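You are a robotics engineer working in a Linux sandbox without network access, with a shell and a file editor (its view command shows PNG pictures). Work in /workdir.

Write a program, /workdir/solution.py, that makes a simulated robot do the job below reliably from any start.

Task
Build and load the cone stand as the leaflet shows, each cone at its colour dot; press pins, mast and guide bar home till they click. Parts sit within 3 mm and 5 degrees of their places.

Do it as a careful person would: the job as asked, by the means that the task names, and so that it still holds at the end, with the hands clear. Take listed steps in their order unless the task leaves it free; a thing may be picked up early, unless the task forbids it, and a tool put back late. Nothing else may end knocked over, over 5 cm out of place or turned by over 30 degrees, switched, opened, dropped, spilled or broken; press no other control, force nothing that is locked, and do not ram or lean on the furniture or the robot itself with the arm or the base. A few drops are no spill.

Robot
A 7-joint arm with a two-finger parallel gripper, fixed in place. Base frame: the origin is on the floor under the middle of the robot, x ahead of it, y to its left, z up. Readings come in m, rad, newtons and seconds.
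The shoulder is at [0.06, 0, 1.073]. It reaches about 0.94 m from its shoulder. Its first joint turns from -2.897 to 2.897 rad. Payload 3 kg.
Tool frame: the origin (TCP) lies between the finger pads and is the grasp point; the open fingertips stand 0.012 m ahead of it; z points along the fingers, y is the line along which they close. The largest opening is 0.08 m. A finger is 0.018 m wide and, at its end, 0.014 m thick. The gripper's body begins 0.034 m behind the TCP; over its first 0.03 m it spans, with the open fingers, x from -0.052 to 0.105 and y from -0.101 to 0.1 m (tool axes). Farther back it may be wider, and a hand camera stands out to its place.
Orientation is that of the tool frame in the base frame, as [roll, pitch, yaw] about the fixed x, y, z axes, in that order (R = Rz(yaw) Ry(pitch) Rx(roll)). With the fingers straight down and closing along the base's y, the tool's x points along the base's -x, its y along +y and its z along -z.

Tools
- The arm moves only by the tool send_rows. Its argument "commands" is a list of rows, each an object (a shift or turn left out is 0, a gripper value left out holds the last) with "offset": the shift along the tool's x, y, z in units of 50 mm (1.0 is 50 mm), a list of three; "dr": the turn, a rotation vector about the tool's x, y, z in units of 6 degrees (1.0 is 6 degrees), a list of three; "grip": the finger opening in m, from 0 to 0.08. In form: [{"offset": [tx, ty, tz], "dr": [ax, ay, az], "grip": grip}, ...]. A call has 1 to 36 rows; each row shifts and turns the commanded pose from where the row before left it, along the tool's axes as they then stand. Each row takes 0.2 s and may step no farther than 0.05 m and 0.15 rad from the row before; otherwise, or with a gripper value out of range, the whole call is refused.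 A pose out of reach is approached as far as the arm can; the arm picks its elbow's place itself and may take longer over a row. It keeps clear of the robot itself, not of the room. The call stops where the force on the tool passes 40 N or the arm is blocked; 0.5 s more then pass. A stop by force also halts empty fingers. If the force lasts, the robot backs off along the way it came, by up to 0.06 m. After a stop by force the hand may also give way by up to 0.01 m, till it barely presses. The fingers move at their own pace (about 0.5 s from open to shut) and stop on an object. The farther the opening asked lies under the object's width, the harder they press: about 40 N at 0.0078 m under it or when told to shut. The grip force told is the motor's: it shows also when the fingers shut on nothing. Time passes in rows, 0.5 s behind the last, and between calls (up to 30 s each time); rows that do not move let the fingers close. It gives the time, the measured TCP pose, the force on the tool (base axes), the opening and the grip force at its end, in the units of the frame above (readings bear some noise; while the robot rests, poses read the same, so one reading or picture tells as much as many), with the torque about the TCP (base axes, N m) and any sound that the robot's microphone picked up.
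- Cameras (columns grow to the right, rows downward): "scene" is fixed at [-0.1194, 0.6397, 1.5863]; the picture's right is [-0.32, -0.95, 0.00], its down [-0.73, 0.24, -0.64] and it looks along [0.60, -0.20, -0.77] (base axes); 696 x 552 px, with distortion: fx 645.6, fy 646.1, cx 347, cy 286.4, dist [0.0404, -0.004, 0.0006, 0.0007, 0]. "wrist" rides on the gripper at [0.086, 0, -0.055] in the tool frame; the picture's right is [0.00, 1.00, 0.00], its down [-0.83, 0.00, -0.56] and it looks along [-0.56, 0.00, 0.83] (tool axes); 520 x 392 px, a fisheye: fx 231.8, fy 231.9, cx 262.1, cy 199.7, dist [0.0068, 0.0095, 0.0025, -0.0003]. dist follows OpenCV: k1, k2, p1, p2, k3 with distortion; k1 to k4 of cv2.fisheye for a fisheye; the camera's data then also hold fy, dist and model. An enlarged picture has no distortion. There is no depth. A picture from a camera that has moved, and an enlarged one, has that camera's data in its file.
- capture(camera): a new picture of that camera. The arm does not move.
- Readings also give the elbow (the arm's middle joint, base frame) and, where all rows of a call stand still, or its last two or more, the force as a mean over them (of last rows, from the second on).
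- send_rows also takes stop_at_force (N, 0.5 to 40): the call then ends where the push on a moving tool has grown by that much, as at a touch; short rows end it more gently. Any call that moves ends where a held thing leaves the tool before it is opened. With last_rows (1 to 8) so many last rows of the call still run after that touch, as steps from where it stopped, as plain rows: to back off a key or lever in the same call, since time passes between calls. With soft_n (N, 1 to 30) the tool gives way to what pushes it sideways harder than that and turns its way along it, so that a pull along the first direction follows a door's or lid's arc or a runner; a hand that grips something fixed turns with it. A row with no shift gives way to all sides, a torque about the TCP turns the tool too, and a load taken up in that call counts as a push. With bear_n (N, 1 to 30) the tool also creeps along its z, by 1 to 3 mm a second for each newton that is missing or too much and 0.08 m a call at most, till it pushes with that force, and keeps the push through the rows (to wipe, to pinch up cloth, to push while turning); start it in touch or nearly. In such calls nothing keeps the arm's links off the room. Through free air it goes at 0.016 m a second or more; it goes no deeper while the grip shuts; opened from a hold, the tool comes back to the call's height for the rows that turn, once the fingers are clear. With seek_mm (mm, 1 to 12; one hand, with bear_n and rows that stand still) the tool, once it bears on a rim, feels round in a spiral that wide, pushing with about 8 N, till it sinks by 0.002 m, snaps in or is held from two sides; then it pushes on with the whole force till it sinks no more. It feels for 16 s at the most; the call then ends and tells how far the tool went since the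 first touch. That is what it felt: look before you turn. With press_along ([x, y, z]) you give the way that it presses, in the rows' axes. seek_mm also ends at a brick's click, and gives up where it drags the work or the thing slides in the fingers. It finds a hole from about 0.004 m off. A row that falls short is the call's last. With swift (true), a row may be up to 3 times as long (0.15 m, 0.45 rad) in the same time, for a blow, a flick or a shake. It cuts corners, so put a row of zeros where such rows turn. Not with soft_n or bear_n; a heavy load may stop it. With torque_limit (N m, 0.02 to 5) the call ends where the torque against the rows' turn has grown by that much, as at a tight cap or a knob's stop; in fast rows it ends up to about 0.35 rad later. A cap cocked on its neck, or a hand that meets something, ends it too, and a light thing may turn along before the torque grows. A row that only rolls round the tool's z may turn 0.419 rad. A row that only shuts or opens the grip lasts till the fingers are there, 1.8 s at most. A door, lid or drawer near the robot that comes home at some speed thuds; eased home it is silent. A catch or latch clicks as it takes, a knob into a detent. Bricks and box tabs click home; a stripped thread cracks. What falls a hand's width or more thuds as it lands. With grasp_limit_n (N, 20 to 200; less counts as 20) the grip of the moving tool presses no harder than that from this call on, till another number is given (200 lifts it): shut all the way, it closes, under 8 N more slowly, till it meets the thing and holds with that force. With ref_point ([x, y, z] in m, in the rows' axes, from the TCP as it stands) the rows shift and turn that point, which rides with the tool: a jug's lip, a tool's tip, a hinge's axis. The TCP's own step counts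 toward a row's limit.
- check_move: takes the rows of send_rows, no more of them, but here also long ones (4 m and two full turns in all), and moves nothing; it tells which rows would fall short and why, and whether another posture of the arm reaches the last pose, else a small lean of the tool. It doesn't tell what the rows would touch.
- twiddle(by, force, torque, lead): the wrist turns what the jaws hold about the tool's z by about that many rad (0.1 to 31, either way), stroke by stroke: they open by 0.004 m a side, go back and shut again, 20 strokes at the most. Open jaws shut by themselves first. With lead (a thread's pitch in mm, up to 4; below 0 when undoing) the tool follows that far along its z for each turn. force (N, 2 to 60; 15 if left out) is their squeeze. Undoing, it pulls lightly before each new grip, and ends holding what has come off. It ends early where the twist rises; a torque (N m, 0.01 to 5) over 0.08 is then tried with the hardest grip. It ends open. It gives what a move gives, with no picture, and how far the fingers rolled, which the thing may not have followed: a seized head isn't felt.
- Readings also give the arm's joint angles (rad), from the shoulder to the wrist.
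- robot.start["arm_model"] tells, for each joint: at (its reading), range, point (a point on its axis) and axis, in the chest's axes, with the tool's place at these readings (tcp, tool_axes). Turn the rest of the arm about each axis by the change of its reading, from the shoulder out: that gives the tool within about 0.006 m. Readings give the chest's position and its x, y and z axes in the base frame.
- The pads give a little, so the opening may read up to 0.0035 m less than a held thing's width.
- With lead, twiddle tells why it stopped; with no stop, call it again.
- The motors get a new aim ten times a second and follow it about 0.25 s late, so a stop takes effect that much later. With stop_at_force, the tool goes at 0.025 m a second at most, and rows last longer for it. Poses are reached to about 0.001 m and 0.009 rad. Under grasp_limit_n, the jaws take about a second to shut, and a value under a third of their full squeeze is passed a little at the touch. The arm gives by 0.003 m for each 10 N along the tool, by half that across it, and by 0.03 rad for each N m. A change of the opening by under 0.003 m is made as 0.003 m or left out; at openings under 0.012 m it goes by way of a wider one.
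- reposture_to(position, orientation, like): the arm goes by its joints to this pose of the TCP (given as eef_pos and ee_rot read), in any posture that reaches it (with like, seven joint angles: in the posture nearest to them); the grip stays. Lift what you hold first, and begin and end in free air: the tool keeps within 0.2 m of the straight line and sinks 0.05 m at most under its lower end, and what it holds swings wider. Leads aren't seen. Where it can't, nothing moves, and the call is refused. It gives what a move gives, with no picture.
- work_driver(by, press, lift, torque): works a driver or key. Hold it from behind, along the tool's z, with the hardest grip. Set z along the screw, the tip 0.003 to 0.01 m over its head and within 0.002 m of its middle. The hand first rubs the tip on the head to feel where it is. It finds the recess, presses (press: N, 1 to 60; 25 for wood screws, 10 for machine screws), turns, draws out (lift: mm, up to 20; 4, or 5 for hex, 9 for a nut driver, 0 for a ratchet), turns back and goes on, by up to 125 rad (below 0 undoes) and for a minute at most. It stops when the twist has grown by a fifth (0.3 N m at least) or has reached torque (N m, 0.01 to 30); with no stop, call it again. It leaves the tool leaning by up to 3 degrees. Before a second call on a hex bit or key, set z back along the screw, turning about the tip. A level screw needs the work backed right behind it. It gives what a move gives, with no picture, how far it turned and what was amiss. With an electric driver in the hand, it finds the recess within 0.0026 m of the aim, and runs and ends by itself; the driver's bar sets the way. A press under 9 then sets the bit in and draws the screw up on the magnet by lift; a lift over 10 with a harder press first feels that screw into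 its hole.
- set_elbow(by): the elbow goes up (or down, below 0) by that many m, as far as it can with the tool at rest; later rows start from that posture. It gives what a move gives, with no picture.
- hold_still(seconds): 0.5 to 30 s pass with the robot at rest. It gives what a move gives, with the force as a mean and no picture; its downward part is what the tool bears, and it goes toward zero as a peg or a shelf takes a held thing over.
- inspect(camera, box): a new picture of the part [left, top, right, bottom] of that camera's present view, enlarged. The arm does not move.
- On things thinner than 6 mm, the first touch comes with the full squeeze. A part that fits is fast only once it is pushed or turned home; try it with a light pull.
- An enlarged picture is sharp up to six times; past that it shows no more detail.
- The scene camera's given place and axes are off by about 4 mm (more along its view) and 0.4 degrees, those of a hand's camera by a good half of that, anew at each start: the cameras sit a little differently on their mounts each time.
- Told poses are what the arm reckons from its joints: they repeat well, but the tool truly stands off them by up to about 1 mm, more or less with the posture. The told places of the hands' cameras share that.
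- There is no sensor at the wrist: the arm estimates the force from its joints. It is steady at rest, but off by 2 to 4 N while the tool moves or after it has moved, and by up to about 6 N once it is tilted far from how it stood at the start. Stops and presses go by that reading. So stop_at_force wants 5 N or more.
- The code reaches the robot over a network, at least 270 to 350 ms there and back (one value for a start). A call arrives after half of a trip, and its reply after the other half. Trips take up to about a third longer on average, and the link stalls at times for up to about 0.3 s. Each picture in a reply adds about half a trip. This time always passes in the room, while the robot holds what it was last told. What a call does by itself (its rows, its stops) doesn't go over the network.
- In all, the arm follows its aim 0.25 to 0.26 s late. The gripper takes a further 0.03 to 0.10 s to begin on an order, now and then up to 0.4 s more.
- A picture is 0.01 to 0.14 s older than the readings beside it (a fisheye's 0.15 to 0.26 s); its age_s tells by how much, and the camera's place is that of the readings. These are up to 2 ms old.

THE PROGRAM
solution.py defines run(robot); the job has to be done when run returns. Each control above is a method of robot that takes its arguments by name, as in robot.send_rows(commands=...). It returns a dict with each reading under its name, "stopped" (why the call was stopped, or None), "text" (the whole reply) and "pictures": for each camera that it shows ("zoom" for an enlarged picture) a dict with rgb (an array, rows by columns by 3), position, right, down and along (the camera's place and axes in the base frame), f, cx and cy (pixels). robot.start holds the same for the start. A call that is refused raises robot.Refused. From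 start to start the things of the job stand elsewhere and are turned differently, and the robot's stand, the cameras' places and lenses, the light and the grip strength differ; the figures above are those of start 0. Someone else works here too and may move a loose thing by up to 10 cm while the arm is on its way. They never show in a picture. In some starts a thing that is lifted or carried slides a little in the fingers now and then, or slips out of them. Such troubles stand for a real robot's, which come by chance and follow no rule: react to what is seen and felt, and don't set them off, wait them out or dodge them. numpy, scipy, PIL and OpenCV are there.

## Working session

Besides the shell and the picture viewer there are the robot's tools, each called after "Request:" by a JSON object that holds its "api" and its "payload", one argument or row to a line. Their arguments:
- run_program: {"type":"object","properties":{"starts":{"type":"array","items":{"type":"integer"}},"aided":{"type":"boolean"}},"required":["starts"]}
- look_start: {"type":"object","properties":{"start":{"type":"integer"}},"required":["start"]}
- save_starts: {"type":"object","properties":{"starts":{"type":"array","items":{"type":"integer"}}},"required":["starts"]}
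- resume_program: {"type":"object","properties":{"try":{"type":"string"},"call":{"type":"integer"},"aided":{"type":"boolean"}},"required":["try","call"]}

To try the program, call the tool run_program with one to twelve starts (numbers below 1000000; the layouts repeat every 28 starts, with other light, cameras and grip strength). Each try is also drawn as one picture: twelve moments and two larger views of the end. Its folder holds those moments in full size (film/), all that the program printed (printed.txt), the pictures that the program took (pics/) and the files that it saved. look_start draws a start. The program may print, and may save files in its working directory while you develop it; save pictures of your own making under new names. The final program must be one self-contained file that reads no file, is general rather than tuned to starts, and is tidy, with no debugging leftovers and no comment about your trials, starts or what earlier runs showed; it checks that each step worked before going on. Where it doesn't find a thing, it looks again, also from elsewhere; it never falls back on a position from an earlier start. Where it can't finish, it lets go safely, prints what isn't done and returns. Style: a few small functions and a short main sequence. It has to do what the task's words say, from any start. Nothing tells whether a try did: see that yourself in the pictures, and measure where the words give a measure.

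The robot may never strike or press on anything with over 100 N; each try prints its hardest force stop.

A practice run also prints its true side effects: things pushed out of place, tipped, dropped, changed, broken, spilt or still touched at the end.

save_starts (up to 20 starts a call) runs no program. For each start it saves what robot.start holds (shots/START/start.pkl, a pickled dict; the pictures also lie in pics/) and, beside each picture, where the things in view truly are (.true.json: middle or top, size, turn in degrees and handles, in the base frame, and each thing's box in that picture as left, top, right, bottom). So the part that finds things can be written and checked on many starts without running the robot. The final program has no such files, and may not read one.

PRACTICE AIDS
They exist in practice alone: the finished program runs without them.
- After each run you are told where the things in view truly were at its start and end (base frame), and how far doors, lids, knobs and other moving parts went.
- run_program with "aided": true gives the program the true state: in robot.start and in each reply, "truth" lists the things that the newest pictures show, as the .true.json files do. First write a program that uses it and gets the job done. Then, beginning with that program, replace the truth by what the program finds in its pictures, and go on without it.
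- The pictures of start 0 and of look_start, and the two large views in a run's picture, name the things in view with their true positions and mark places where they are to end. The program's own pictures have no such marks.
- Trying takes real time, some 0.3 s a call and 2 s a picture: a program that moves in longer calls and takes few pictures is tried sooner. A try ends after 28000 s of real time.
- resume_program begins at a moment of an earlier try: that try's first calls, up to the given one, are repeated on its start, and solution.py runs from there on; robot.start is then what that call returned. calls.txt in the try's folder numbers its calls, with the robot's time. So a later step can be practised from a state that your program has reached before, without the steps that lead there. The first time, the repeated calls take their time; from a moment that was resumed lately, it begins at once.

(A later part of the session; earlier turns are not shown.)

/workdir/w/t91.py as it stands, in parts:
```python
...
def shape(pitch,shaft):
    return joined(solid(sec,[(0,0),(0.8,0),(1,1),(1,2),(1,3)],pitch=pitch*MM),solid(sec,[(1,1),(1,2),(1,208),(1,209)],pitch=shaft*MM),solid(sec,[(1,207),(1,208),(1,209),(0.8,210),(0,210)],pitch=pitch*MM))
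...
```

Request:
{"api": "run_program", "payload": {
  "starts": [14,15,16,17,18,19,20,21]
}}

```text
start 14: the program ran to its end; ended at 1167 s after 574 calls; force stops 1, the hardest at 40 N; side effects: none; picture: runs/060_start14/film.png
truly, at the start (base frame, m): felt pad middle [0.633, 0.378, 0.76], turned -45.0 degrees; cone holder middle [0.52, 0.278, 0.769], turned 134.0 degrees; overlock cone middle [0.088, 0.556, 0.804], turned -32.0 degrees; felt pad middle [0.698, 0.313, 0.76], turned -45.0 degrees; cone holder middle [0.531, 0.194, 0.769], turned 31.0 degrees; overlock cone middle [0.308, 0.689, 0.804], turned 6.0 degrees; felt pad middle [0.569, 0.315, 0.76], turned -45.0 degrees; cone holder middle [0.494, 0.232, 0.769], turned 40.0 degrees; overlock cone middle [0.206, 0.6, 0.804], turned -172.0 degrees; felt pad middle [0.634, 0.25, 0.76], turned -45.0 degrees; cone holder middle [0.65, 0.115, 0.755], turned -133.0 degrees; overlock cone middle [0.158, 0.755, 0.804], turned 122.0 degrees; spool pin middle [0.209, 0.477, 0.791], turned -45.0 degrees; spool pin middle [0.244, 0.442, 0.791], turned -45.0 degrees; spool pin middle [0.279, 0.407, 0.791], turned -45.0 degrees; spool pin middle [0.315, 0.371, 0.791], turned -45.0 degrees
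truly, at the end (base frame, m): felt pad middle [0.459, 0.371, 0.775], turned -4.0 degrees; overlock cone middle [0.292, 0.535, 0.834], turned -33.0 degrees; felt pad middle [0.403, 0.426, 0.775], turned 10.0 degrees; overlock cone middle [0.348, 0.481, 0.834], turned -2.0 degrees; felt pad middle [0.348, 0.48, 0.775], turned 5.0 degrees; overlock cone middle [0.403, 0.425, 0.834], turned -177.0 degrees; felt pad middle [0.293, 0.536, 0.775], turned 31.0 degrees; overlock cone middle [0.459, 0.37, 0.834], turned 80.0 degrees; guide mast middle [0.417, 0.494, 0.86], turned 134.0 degrees; thread guide bar middle [0.417, 0.494, 0.967], turned 134.0 degrees; cone stand base middle [0.387, 0.465, 0.765], turned -45.0 degrees; cone stand kit board middle [0.385, 0.463, 0.757], turned -45.0 degrees
The stand is built and loaded.

start 15: the program ran to its end; ended at 698 s after 349 calls; force stops 0; side effects: none; picture: runs/060_start15/film.png
truly, at the start (base frame, m): felt pad middle [0.704, 0.378, 0.76], turned -45.0 degrees; cone holder middle [0.489, 0.263, 0.769], turned 174.0 degrees; overlock cone middle [0.104, 0.646, 0.804], turned 137.0 degrees; felt pad middle [0.769, 0.313, 0.76], turned -45.0 degrees; cone holder middle [0.554, 0.234, 0.769], turned -30.0 degrees; overlock cone middle [0.32, 0.626, 0.804], turned 15.0 degrees; felt pad middle [0.64, 0.315, 0.76], turned -45.0 degrees; cone holder middle [0.604, 0.262, 0.769], turned -43.0 degrees; overlock cone middle [0.211, 0.605, 0.804], turned 65.0 degrees; felt pad middle [0.705, 0.25, 0.76], turned -45.0 degrees; cone holder middle [0.655, 0.154, 0.769], turned 154.0 degrees; overlock cone middle [0.304, 0.74, 0.804], turned -106.0 degrees; spool pin middle [0.279, 0.477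, 0.791], turned -45.0 degrees; spool pin middle [0.315, 0.442, 0.791], turned -45.0 degrees; spool pin middle [0.35, 0.407, 0.791], turned -45.0 degrees; spool pin middle [0.385, 0.371, 0.791], turned -45.0 degrees
truly, at the end (base frame, m): felt pad middle [0.529, 0.371, 0.775], turned -67.0 degrees; overlock cone middle [0.363, 0.537, 0.834], turned 114.0 degrees; felt pad middle [0.474, 0.425, 0.775], turned 33.0 degrees; overlock cone middle [0.419, 0.481, 0.834], turned 39.0 degrees; felt pad middle [0.418, 0.481, 0.775], turned -3.0 degrees; overlock cone middle [0.474, 0.426, 0.834], turned 29.0 degrees; felt pad middle [0.364, 0.537, 0.775], turned 15.0 degrees; overlock cone middle [0.529, 0.371, 0.834], turned -104.0 degrees; guide mast middle [0.487, 0.494, 0.86], turned 135.0 degrees; thread guide bar middle [0.487, 0.494, 0.967], turned -45.0 degrees; cone stand base middle [0.458, 0.465, 0.765], turned -45.0 degrees; cone stand kit board middle [0.456, 0.463, 0.757], turned -45.0 degrees
The stand is built and loaded.

start 16: the program ran to its end; ended at 663 s after 337 calls; force stops 0; side effects: none; picture: runs/060_start16/film.png
truly, at the start (base frame, m): felt pad middle [0.633, 0.378, 0.76], turned -45.0 degrees; cone holder middle [0.375, 0.311, 0.769], turned -45.0 degrees; overlock cone middle [0.067, 0.65, 0.804], turned -10.0 degrees; felt pad middle [0.698, 0.313, 0.76], turned -45.0 degrees; cone holder middle [0.438, 0.269, 0.769], turned -45.0 degrees; overlock cone middle [0.27, 0.73, 0.804], turned 82.0 degrees; felt pad middle [0.569, 0.315, 0.76], turned -45.0 degrees; cone holder middle [0.491, 0.238, 0.769], turned 177.0 degrees; overlock cone middle [0.2, 0.602, 0.804], turned -126.0 degrees; felt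 pad middle [0.634, 0.25, 0.76], turned -45.0 degrees; cone holder middle [0.555, 0.09, 0.769], turned -50.0 degrees; overlock cone middle [0.155, 0.771, 0.804], turned -85.0 degrees; spool pin middle [0.209, 0.477, 0.791], turned -45.0 degrees; spool pin middle [0.244, 0.442, 0.791], turned -45.0 degrees; spool pin middle [0.279, 0.407, 0.791], turned -45.0 degrees; spool pin middle [0.315, 0.371, 0.791], turned -45.0 degrees
truly, at the end (base frame, m): felt pad middle [0.459, 0.371, 0.775], turned -164.0 degrees; overlock cone middle [0.293, 0.537, 0.834], turned -10.0 degrees; felt pad middle [0.404, 0.426, 0.775], turned 28.0 degrees; overlock cone middle [0.349, 0.481, 0.834], turned 63.0 degrees; felt pad middle [0.348, 0.482, 0.775], turned 1.0 degrees; overlock cone middle [0.404, 0.427, 0.834], turned -57.0 degrees; felt pad middle [0.293, 0.537, 0.775], turned 17.0 degrees; overlock cone middle [0.46, 0.37, 0.834], turned -180.0 degrees; guide mast middle [0.416, 0.494, 0.86], turned 135.0 degrees; thread guide bar middle [0.416, 0.494, 0.967], turned 135.0 degrees; cone stand base middle [0.387, 0.465, 0.765], turned -45.0 degrees; cone stand kit board middle [0.385, 0.463, 0.757], turned -45.0 degrees
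The stand is built and loaded.

start 17: the program ran to its end; ended at 700 s after 350 calls; force stops 0; side effects: none; picture: runs/060_start17/film.png
truly, at the start (base frame, m): felt pad middle [0.704, 0.378, 0.76], turned -45.0 degrees; cone holder middle [0.519, 0.247, 0.769], turned 117.0 degrees; overlock cone middle [0.13, 0.641, 0.804], turned 60.0 degrees; felt pad middle [0.769, 0.313, 0.76], turned -45.0 degrees; cone holder middle [0.587, 0.273, 0.769], turned -67.0 degrees; overlock cone middle [0.394, 0.691, 0.804], turned -144.0 degrees; felt pad middle [0.64, 0.315, 0.76], turned -45.0 degrees; cone holder middle [0.447, 0.318, 0.769], turned 127.0 degrees; overlock cone middle [0.199, 0.559, 0.804], turned -89.0 degrees; felt pad middle [0.705, 0.25, 0.76], turned -45.0 degrees; cone holder middle [0.673, 0.137, 0.769], turned -156.0 degrees; overlock cone middle [0.204, 0.741, 0.804], turned -54.0 degrees; spool pin middle [0.279, 0.477, 0.791], turned -45.0 degrees; spool pin middle [0.315, 0.442, 0.791], turned -45.0 degrees; spool pin middle [0.35, 0.407, 0.791], turned -45.0 degrees; spool pin middle [0.385, 0.371, 0.791], turned -45.0 degrees
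truly, at the end (base frame, m): felt pad middle [0.529, 0.37, 0.775], turned -175.0 degrees; overlock cone middle [0.364, 0.535, 0.834], turned 48.0 degrees; felt pad middle [0.474, 0.425, 0.775], turned 26.0 degrees; overlock cone middle [0.419, 0.481, 0.834], turned -120.0 degrees; felt pad middle [0.419, 0.481, 0.775], turned -4.0 degrees; overlock cone middle [0.475, 0.426, 0.834], turned -122.0 degrees; felt pad middle [0.364, 0.536, 0.775], turned 15.0 degrees; overlock cone middle [0.528, 0.369, 0.834], turned -131.0 degrees; guide mast middle [0.487, 0.494, 0.86], turned 136.0 degrees; thread guide bar middle [0.487, 0.494, 0.967], turned -44.0 degrees; cone stand base middle [0.458, 0.465, 0.765], turned -45.0 degrees; cone stand kit board middle [0.456, 0.463, 0.757], turned -45.0 degrees
The stand is built and loaded.

start 18: the program ran to its end; ended at 814 s after 406 calls; force stops 0; side effects: none; picture: runs/060_start18/film.png
truly, at the start (base frame, m): felt pad middle [0.704, 0.449, 0.76], turned -45.0 degrees; cone holder middle [0.452, 0.405, 0.769], turned 91.0 degrees; overlock cone middle [0.246, 0.724, 0.804], turned -59.0 degrees; felt pad middle [0.769, 0.384, 0.76], turned -45.0 degrees; cone holder middle [0.509, 0.339, 0.769], turned -45.0 degrees; overlock cone middle [0.349, 0.776, 0.804], turned -90.0 degrees; felt pad middle [0.64, 0.385, 0.76], turned -45.0 degrees; cone holder middle [0.619, 0.284, 0.769], turned -93.0 degrees; overlock cone middle [0.189, 0.609, 0.804], turned 87.0 degrees; felt pad middle [0.705, 0.32, 0.76], turned -45.0 degrees; cone holder middle [0.656, 0.197, 0.769], turned -42.0 degrees; overlock cone middle [0.243, 0.851, 0.804], turned 158.0 degrees; spool pin middle [0.279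, 0.548, 0.791], turned -45.0 degrees; spool pin middle [0.315, 0.513, 0.791], turned -45.0 degrees; spool pin middle [0.35, 0.477, 0.791], turned -45.0 degrees; spool pin middle [0.385, 0.442, 0.791], turned -45.0 degrees
truly, at the end (base frame, m): felt pad middle [0.529, 0.442, 0.775], turned 62.0 degrees; overlock cone middle [0.364, 0.607, 0.834], turned -82.0 degrees; felt pad middle [0.474, 0.496, 0.775], turned 74.0 degrees; overlock cone middle [0.419, 0.552, 0.834], turned -76.0 degrees; felt pad middle [0.419, 0.551, 0.775], turned 4.0 degrees; overlock cone middle [0.475, 0.496, 0.834], turned 58.0 degrees; felt pad middle [0.364, 0.607, 0.775], turned 15.0 degrees; overlock cone middle [0.53, 0.442, 0.834], turned -164.0 degrees; guide mast middle [0.487, 0.565, 0.86], turned -45.0 degrees; thread guide bar middle [0.487, 0.565, 0.967], turned -44.0 degrees; cone stand base middle [0.458, 0.536, 0.765], turned -45.0 degrees; cone stand kit board middle [0.456, 0.534, 0.757], turned -45.0 degrees
The stand is built and loaded.

start 19: the program ran to its end; ended at 802 s after 419 calls; force stops 0; side effects: none; picture: runs/060_start19/film.png
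truly, at the start (base frame, m): felt pad middle [0.739, 0.343, 0.76], turned -45.0 degrees; cone holder middle [0.471, 0.323, 0.769], turned 52.0 degrees; overlock cone middle [0.25, 0.591, 0.804], turned -134.0 degrees; felt pad middle [0.804, 0.278, 0.76], turned -45.0 degrees; cone holder middle [0.544, 0.233, 0.769], turned -45.0 degrees; overlock cone middle [0.352, 0.598, 0.804], turned -154.0 degrees; felt pad middle [0.675, 0.279, 0.76], turned -45.0 degrees; cone holder middle [0.634, 0.178, 0.769], turned -127.0 degrees; overlock cone middle [0.233, 0.466, 0.804], turned 41.0 degrees; felt pad middle [0.74, 0.214, 0.76], turned -45.0 degrees; cone holder middle [0.69, 0.118, 0.769], turned -164.0 degrees; overlock cone middle [0.324, 0.716, 0.804], turned -86.0 degrees; spool pin middle [0.315, 0.442, 0.791], turned -45.0 degrees; spool pin middle [0.35, 0.407, 0.791], turned -45.0 degrees; spool pin middle [0.385, 0.371, 0.791], turned -45.0 degrees; spool pin middle [0.421, 0.336, 0.791], turned -45.0 degrees
truly, at the end (base frame, m): felt pad middle [0.565, 0.336, 0.775], turned -142.0 degrees; overlock cone middle [0.399, 0.502, 0.834], turned -147.0 degrees; felt pad middle [0.509, 0.391, 0.775], turned -66.0 degrees; overlock cone middle [0.455, 0.446, 0.834], turned -121.0 degrees; felt pad middle [0.454, 0.446, 0.775], turned -7.0 degrees; overlock cone middle [0.509, 0.39, 0.834], turned -31.0 degrees; felt pad middle [0.399, 0.5, 0.775], turned 8.0 degrees; overlock cone middle [0.564, 0.334, 0.834], turned -126.0 degrees; guide mast middle [0.523, 0.459, 0.86], turned -45.0 degrees; thread guide bar middle [0.523, 0.459, 0.967], turned 135.0 degrees; cone stand base middle [0.493, 0.43, 0.765], turned -45.0 degrees; cone stand kit board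 middle [0.491, 0.428, 0.757], turned -45.0 degrees
The stand is built and loaded.

start 20: the program ran to its end; ended at 659 s after 336 calls; force stops 0; side effects: none; picture: runs/060_start20/film.png
truly, at the start (base frame, m): felt pad middle [0.633, 0.378, 0.76], turned -45.0 degrees; cone holder middle [0.375, 0.311, 0.769], turned -45.0 degrees; overlock cone middle [0.207, 0.697, 0.804], turned -75.0 degrees; felt pad middle [0.698, 0.313, 0.76], turned -45.0 degrees; cone holder middle [0.415, 0.277, 0.769], turned -110.0 degrees; overlock cone middle [0.286, 0.65, 0.804], turned 135.0 degrees; felt pad middle [0.569, 0.315, 0.76], turned -45.0 degrees; cone holder middle [0.501, 0.223, 0.769], turned 5.0 degrees; overlock cone middle [0.166, 0.561, 0.804], turned 56.0 degrees; felt pad middle [0.634, 0.25, 0.76], turned -45.0 degrees; cone holder middle [0.523, 0.148, 0.769], turned -47.0 degrees; overlock cone middle [0.23, 0.82, 0.804], turned -32.0 degrees; spool pin middle [0.209, 0.477, 0.791], turned -45.0 degrees; spool pin middle [0.244, 0.442, 0.791], turned -45.0 degrees; spool pin middle [0.279, 0.407, 0.791], turned -45.0 degrees; spool pin middle [0.315, 0.371, 0.791], turned -45.0 degrees
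truly, at the end (base frame, m): felt pad middle [0.458, 0.371, 0.775], turned -64.0 degrees; overlock cone middle [0.294, 0.536, 0.834], turned -98.0 degrees; felt pad middle [0.403, 0.425, 0.775], turned 22.0 degrees; overlock cone middle [0.349, 0.482, 0.834], turned 163.0 degrees; felt pad middle [0.348, 0.481, 0.775], turned 4.0 degrees; overlock cone middle [0.402, 0.426, 0.834], turned 102.0 degrees; felt pad middle [0.293, 0.536, 0.775], turned 39.0 degrees; overlock cone middle [0.458, 0.37, 0.834], turned -28.0 degrees; guide mast middle [0.416, 0.494, 0.86], turned 135.0 degrees; thread guide bar middle [0.416, 0.494, 0.967], turned -45.0 degrees; cone stand base middle [0.387, 0.465, 0.765], turned -45.0 degrees; cone stand kit board middle [0.385, 0.463, 0.757], turned -45.0 degrees
The stand is built and loaded.

start 21: the program ran to its end; ended at 1600 s after 757 calls; force stops 2, the hardest at 40 N; side effects: none; picture: runs/060_start21/film.png
truly, at the start (base frame, m): felt pad middle [0.633, 0.52, 0.76], turned -45.0 degrees; cone holder middle [0.367, 0.496, 0.769], turned -141.0 degrees; overlock cone middle [0.025, 0.773, 0.804], turned 92.0 degrees; felt pad middle [0.698, 0.455, 0.76], turned -45.0 degrees; cone holder middle [0.613, 0.598, 0.769], turned 53.0 degrees; overlock cone middle [0.179, 0.779, 0.804], turned 38.0 degrees; felt pad middle [0.569, 0.456, 0.76], turned -45.0 degrees; cone holder middle [0.534, 0.357, 0.769], turned 4.0 degrees; overlock cone middle [0.165, 0.667, 0.804], turned 42.0 degrees; felt pad middle [0.634, 0.391, 0.76], turned -45.0 degrees; cone holder middle [0.505, 0.239, 0.765], turned -86.0 degrees; overlock cone middle [0.123, 0.839, 0.804], turned -171.0 degrees; spool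 pin middle [0.209, 0.619, 0.791], turned -45.0 degrees; spool pin middle [0.244, 0.583, 0.791], turned -45.0 degrees; spool pin middle [0.279, 0.548, 0.791], turned -45.0 degrees; spool pin middle [0.315, 0.513, 0.791], turned -45.0 degrees
truly, at the end (base frame, m): felt pad middle [0.403, 0.568, 0.775], turned -2.0 degrees; overlock cone middle [0.293, 0.678, 0.834], turned 78.0 degrees; felt pad middle [0.347, 0.623, 0.775], turned 81.0 degrees; overlock cone middle [0.348, 0.624, 0.834], turned -8.0 degrees; felt pad middle [0.293, 0.677, 0.775], turned -15.0 degrees; overlock cone middle [0.404, 0.568, 0.834], turned 19.0 degrees; felt pad middle [0.459, 0.512, 0.775], turned -17.0 degrees; overlock cone middle [0.459, 0.513, 0.834], turned -163.0 degrees; guide mast middle [0.417, 0.636, 0.86], turned -45.0 degrees; thread guide bar middle [0.417, 0.636, 0.967], turned -45.0 degrees; cone stand base middle [0.387, 0.606, 0.765], turned -45.0 degrees; cone stand kit board middle [0.385, 0.605, 0.757], turned -45.0 degrees
The stand is built and loaded.
```

```bash
cd /workdir && cp solution.py old/solution_060.py && ls runs/060_start14 runs/060_start14/film | head -40; python3 -c "
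from PIL import Image
print(Image.open('runs/060_start14/film.png').size)
import glob
for f in sorted(glob.glob('runs/060_start14/film/*')): print(f, Image.open(f).size if f.endswith('png') else '')
" | tail -5; for s in 14 18 19 21; do echo == $s; grep -n -i "left the tool\|force\b.*stop\|thud\|stopped" runs/060_start$s/calls.txt | cut -c1-200 | head -20; done; head -5 runs/060_start14/calls.txt | cut -c1-300
```

```text
runs/060_start14:
calls.txt
film
film.png
pics
printed.txt
solution.py

runs/060_start14/film:
00_0s.png
01_45s.png
02_80s.png
03_121s.png
04_172s.png
05_246s.png
06_388s.png
07_544s.png
08_735s.png
09_862s.png
10_1011s.png
11_1167s.png
runs/060_start14/film/07_544s.png (640, 400)
runs/060_start14/film/08_735s.png (640, 400)
runs/060_start14/film/09_862s.png (640, 400)
runs/060_start14/film/10_1011s.png (640, 400)
runs/060_start14/film/11_1167s.png (640, 400)
== 14
== 18
== 19
== 21
1 4.1 s send_rows
2 4.5 s capture
3 4.9 s inspect
4 8.6 s send_rows
5 9.0 s capture
```

View /workdir/runs/060_start21/film.png

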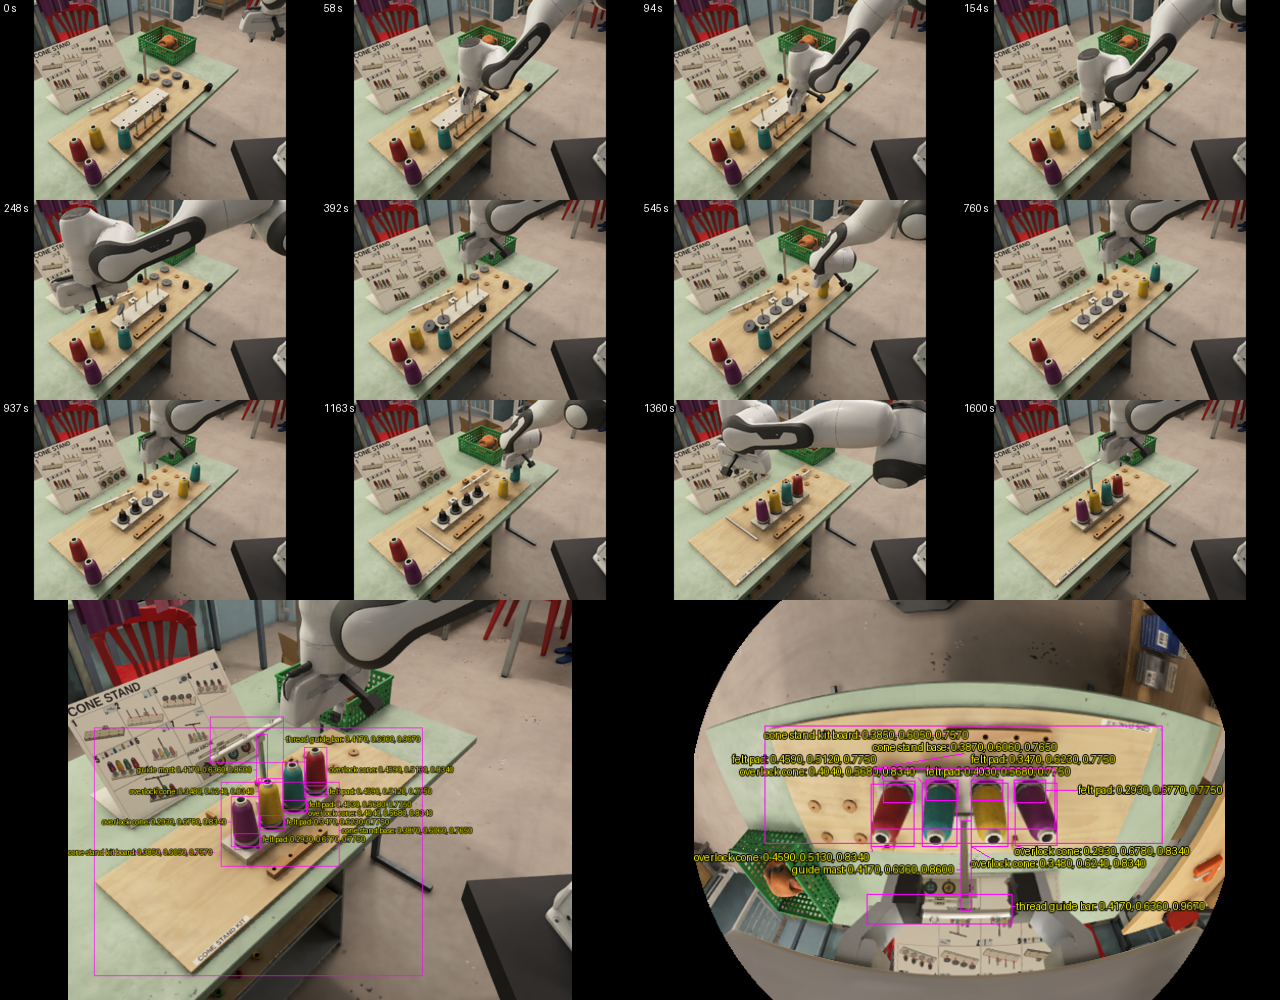

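```bash
cd /workdir && ls runs/060_start15/pics | head -14; ls runs/060_start15/pics | tail -4; cat > w/verify.py <<'EOF'
# verify.py PREFIX: per start, the dots (start of the run) beside the last cone check and the end view
import sys,glob,re,cv2,numpy as np
rows=[]
for d in sorted(glob.glob(f'runs/{sys.argv[1]}_start*'),key=lambda d:int(d.split('start')[1])):
    z=sorted(glob.glob(d+'/pics/*zoom*.png'))
    a=cv2.imread(z[2]); a=cv2.resize(a,(380,int(a.shape[0]*380/a.shape[1])))
    pad=np.zeros((170,380,3),'u1'); pad[:min(170,len(a))]=a[:170]
    f=cv2.imread(d+'/film.png')[700:980,700:1220]
    f=cv2.resize(f[::-1,::-1],(316,170))
    im=np.hstack([pad,f]); cv2.putText(im,d.split('_')[1],(4,164),0,0.6,(0,255,255),2); rows.append(im)
if len(rows)%2: rows.append(rows[0]*0)
cv2.imwrite('w/a.png',np.vstack([np.hstack(rows[i:i+2]) for i in range(0,len(rows),2)]))
EOF
python3 w/verify.py 060
```

```text
000_scene.json
000_scene.png
000_wrist.json
000_wrist.png
002_wrist.json
002_wrist.png
003_zoom.json
003_zoom.png
006_wrist.json
006_wrist.png
007_zoom.json
007_zoom.png
009_wrist.json
009_wrist.png
382_zoom.json
382_zoom.png
396_zoom.json
396_zoom.png
```

View /workdir/w/a.png

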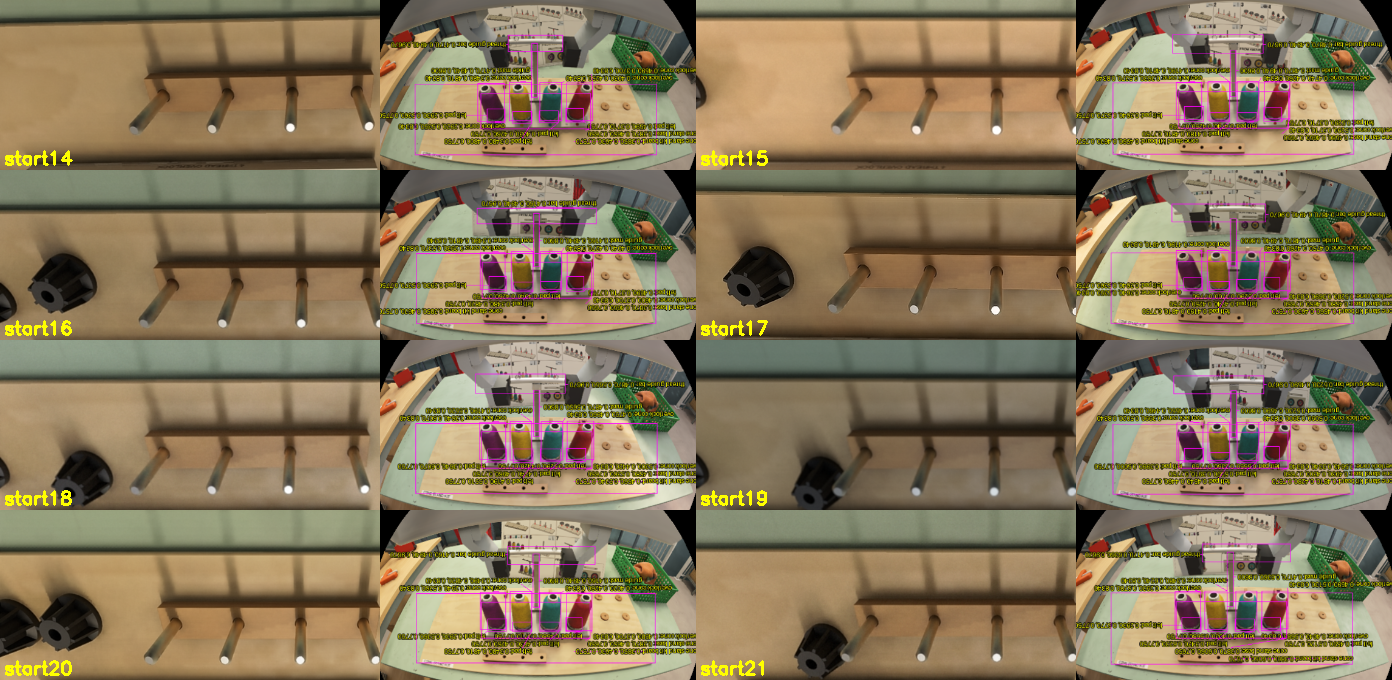

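```bash
cd /workdir && sed -i 's/a=cv2.imread(z\[2\]); a=cv2.resize/a=cv2.imread(z[2])[::-1,::-1]; a=cv2.resize/' w/verify.py && python3 w/verify.py 060
```

```text
(no output)
```

View /workdir/w/a.png

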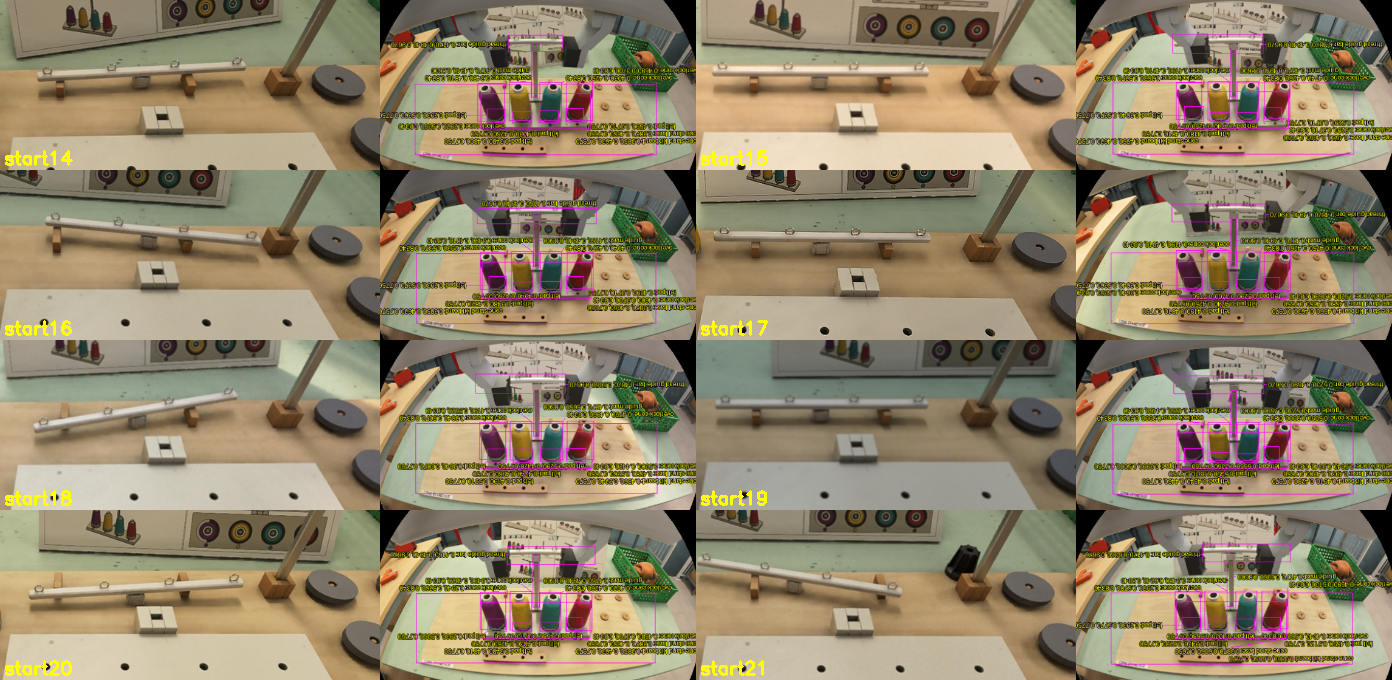

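```bash
cd /workdir && sed -i 's/pad\[:min(170,len(a))\]=a\[:170\]/a=a[max(len(a)\/\/2-85,0):]; pad[:min(170,len(a))]=a[:170]/' w/verify.py && python3 w/verify.py 060
```

```text
(no output)
```

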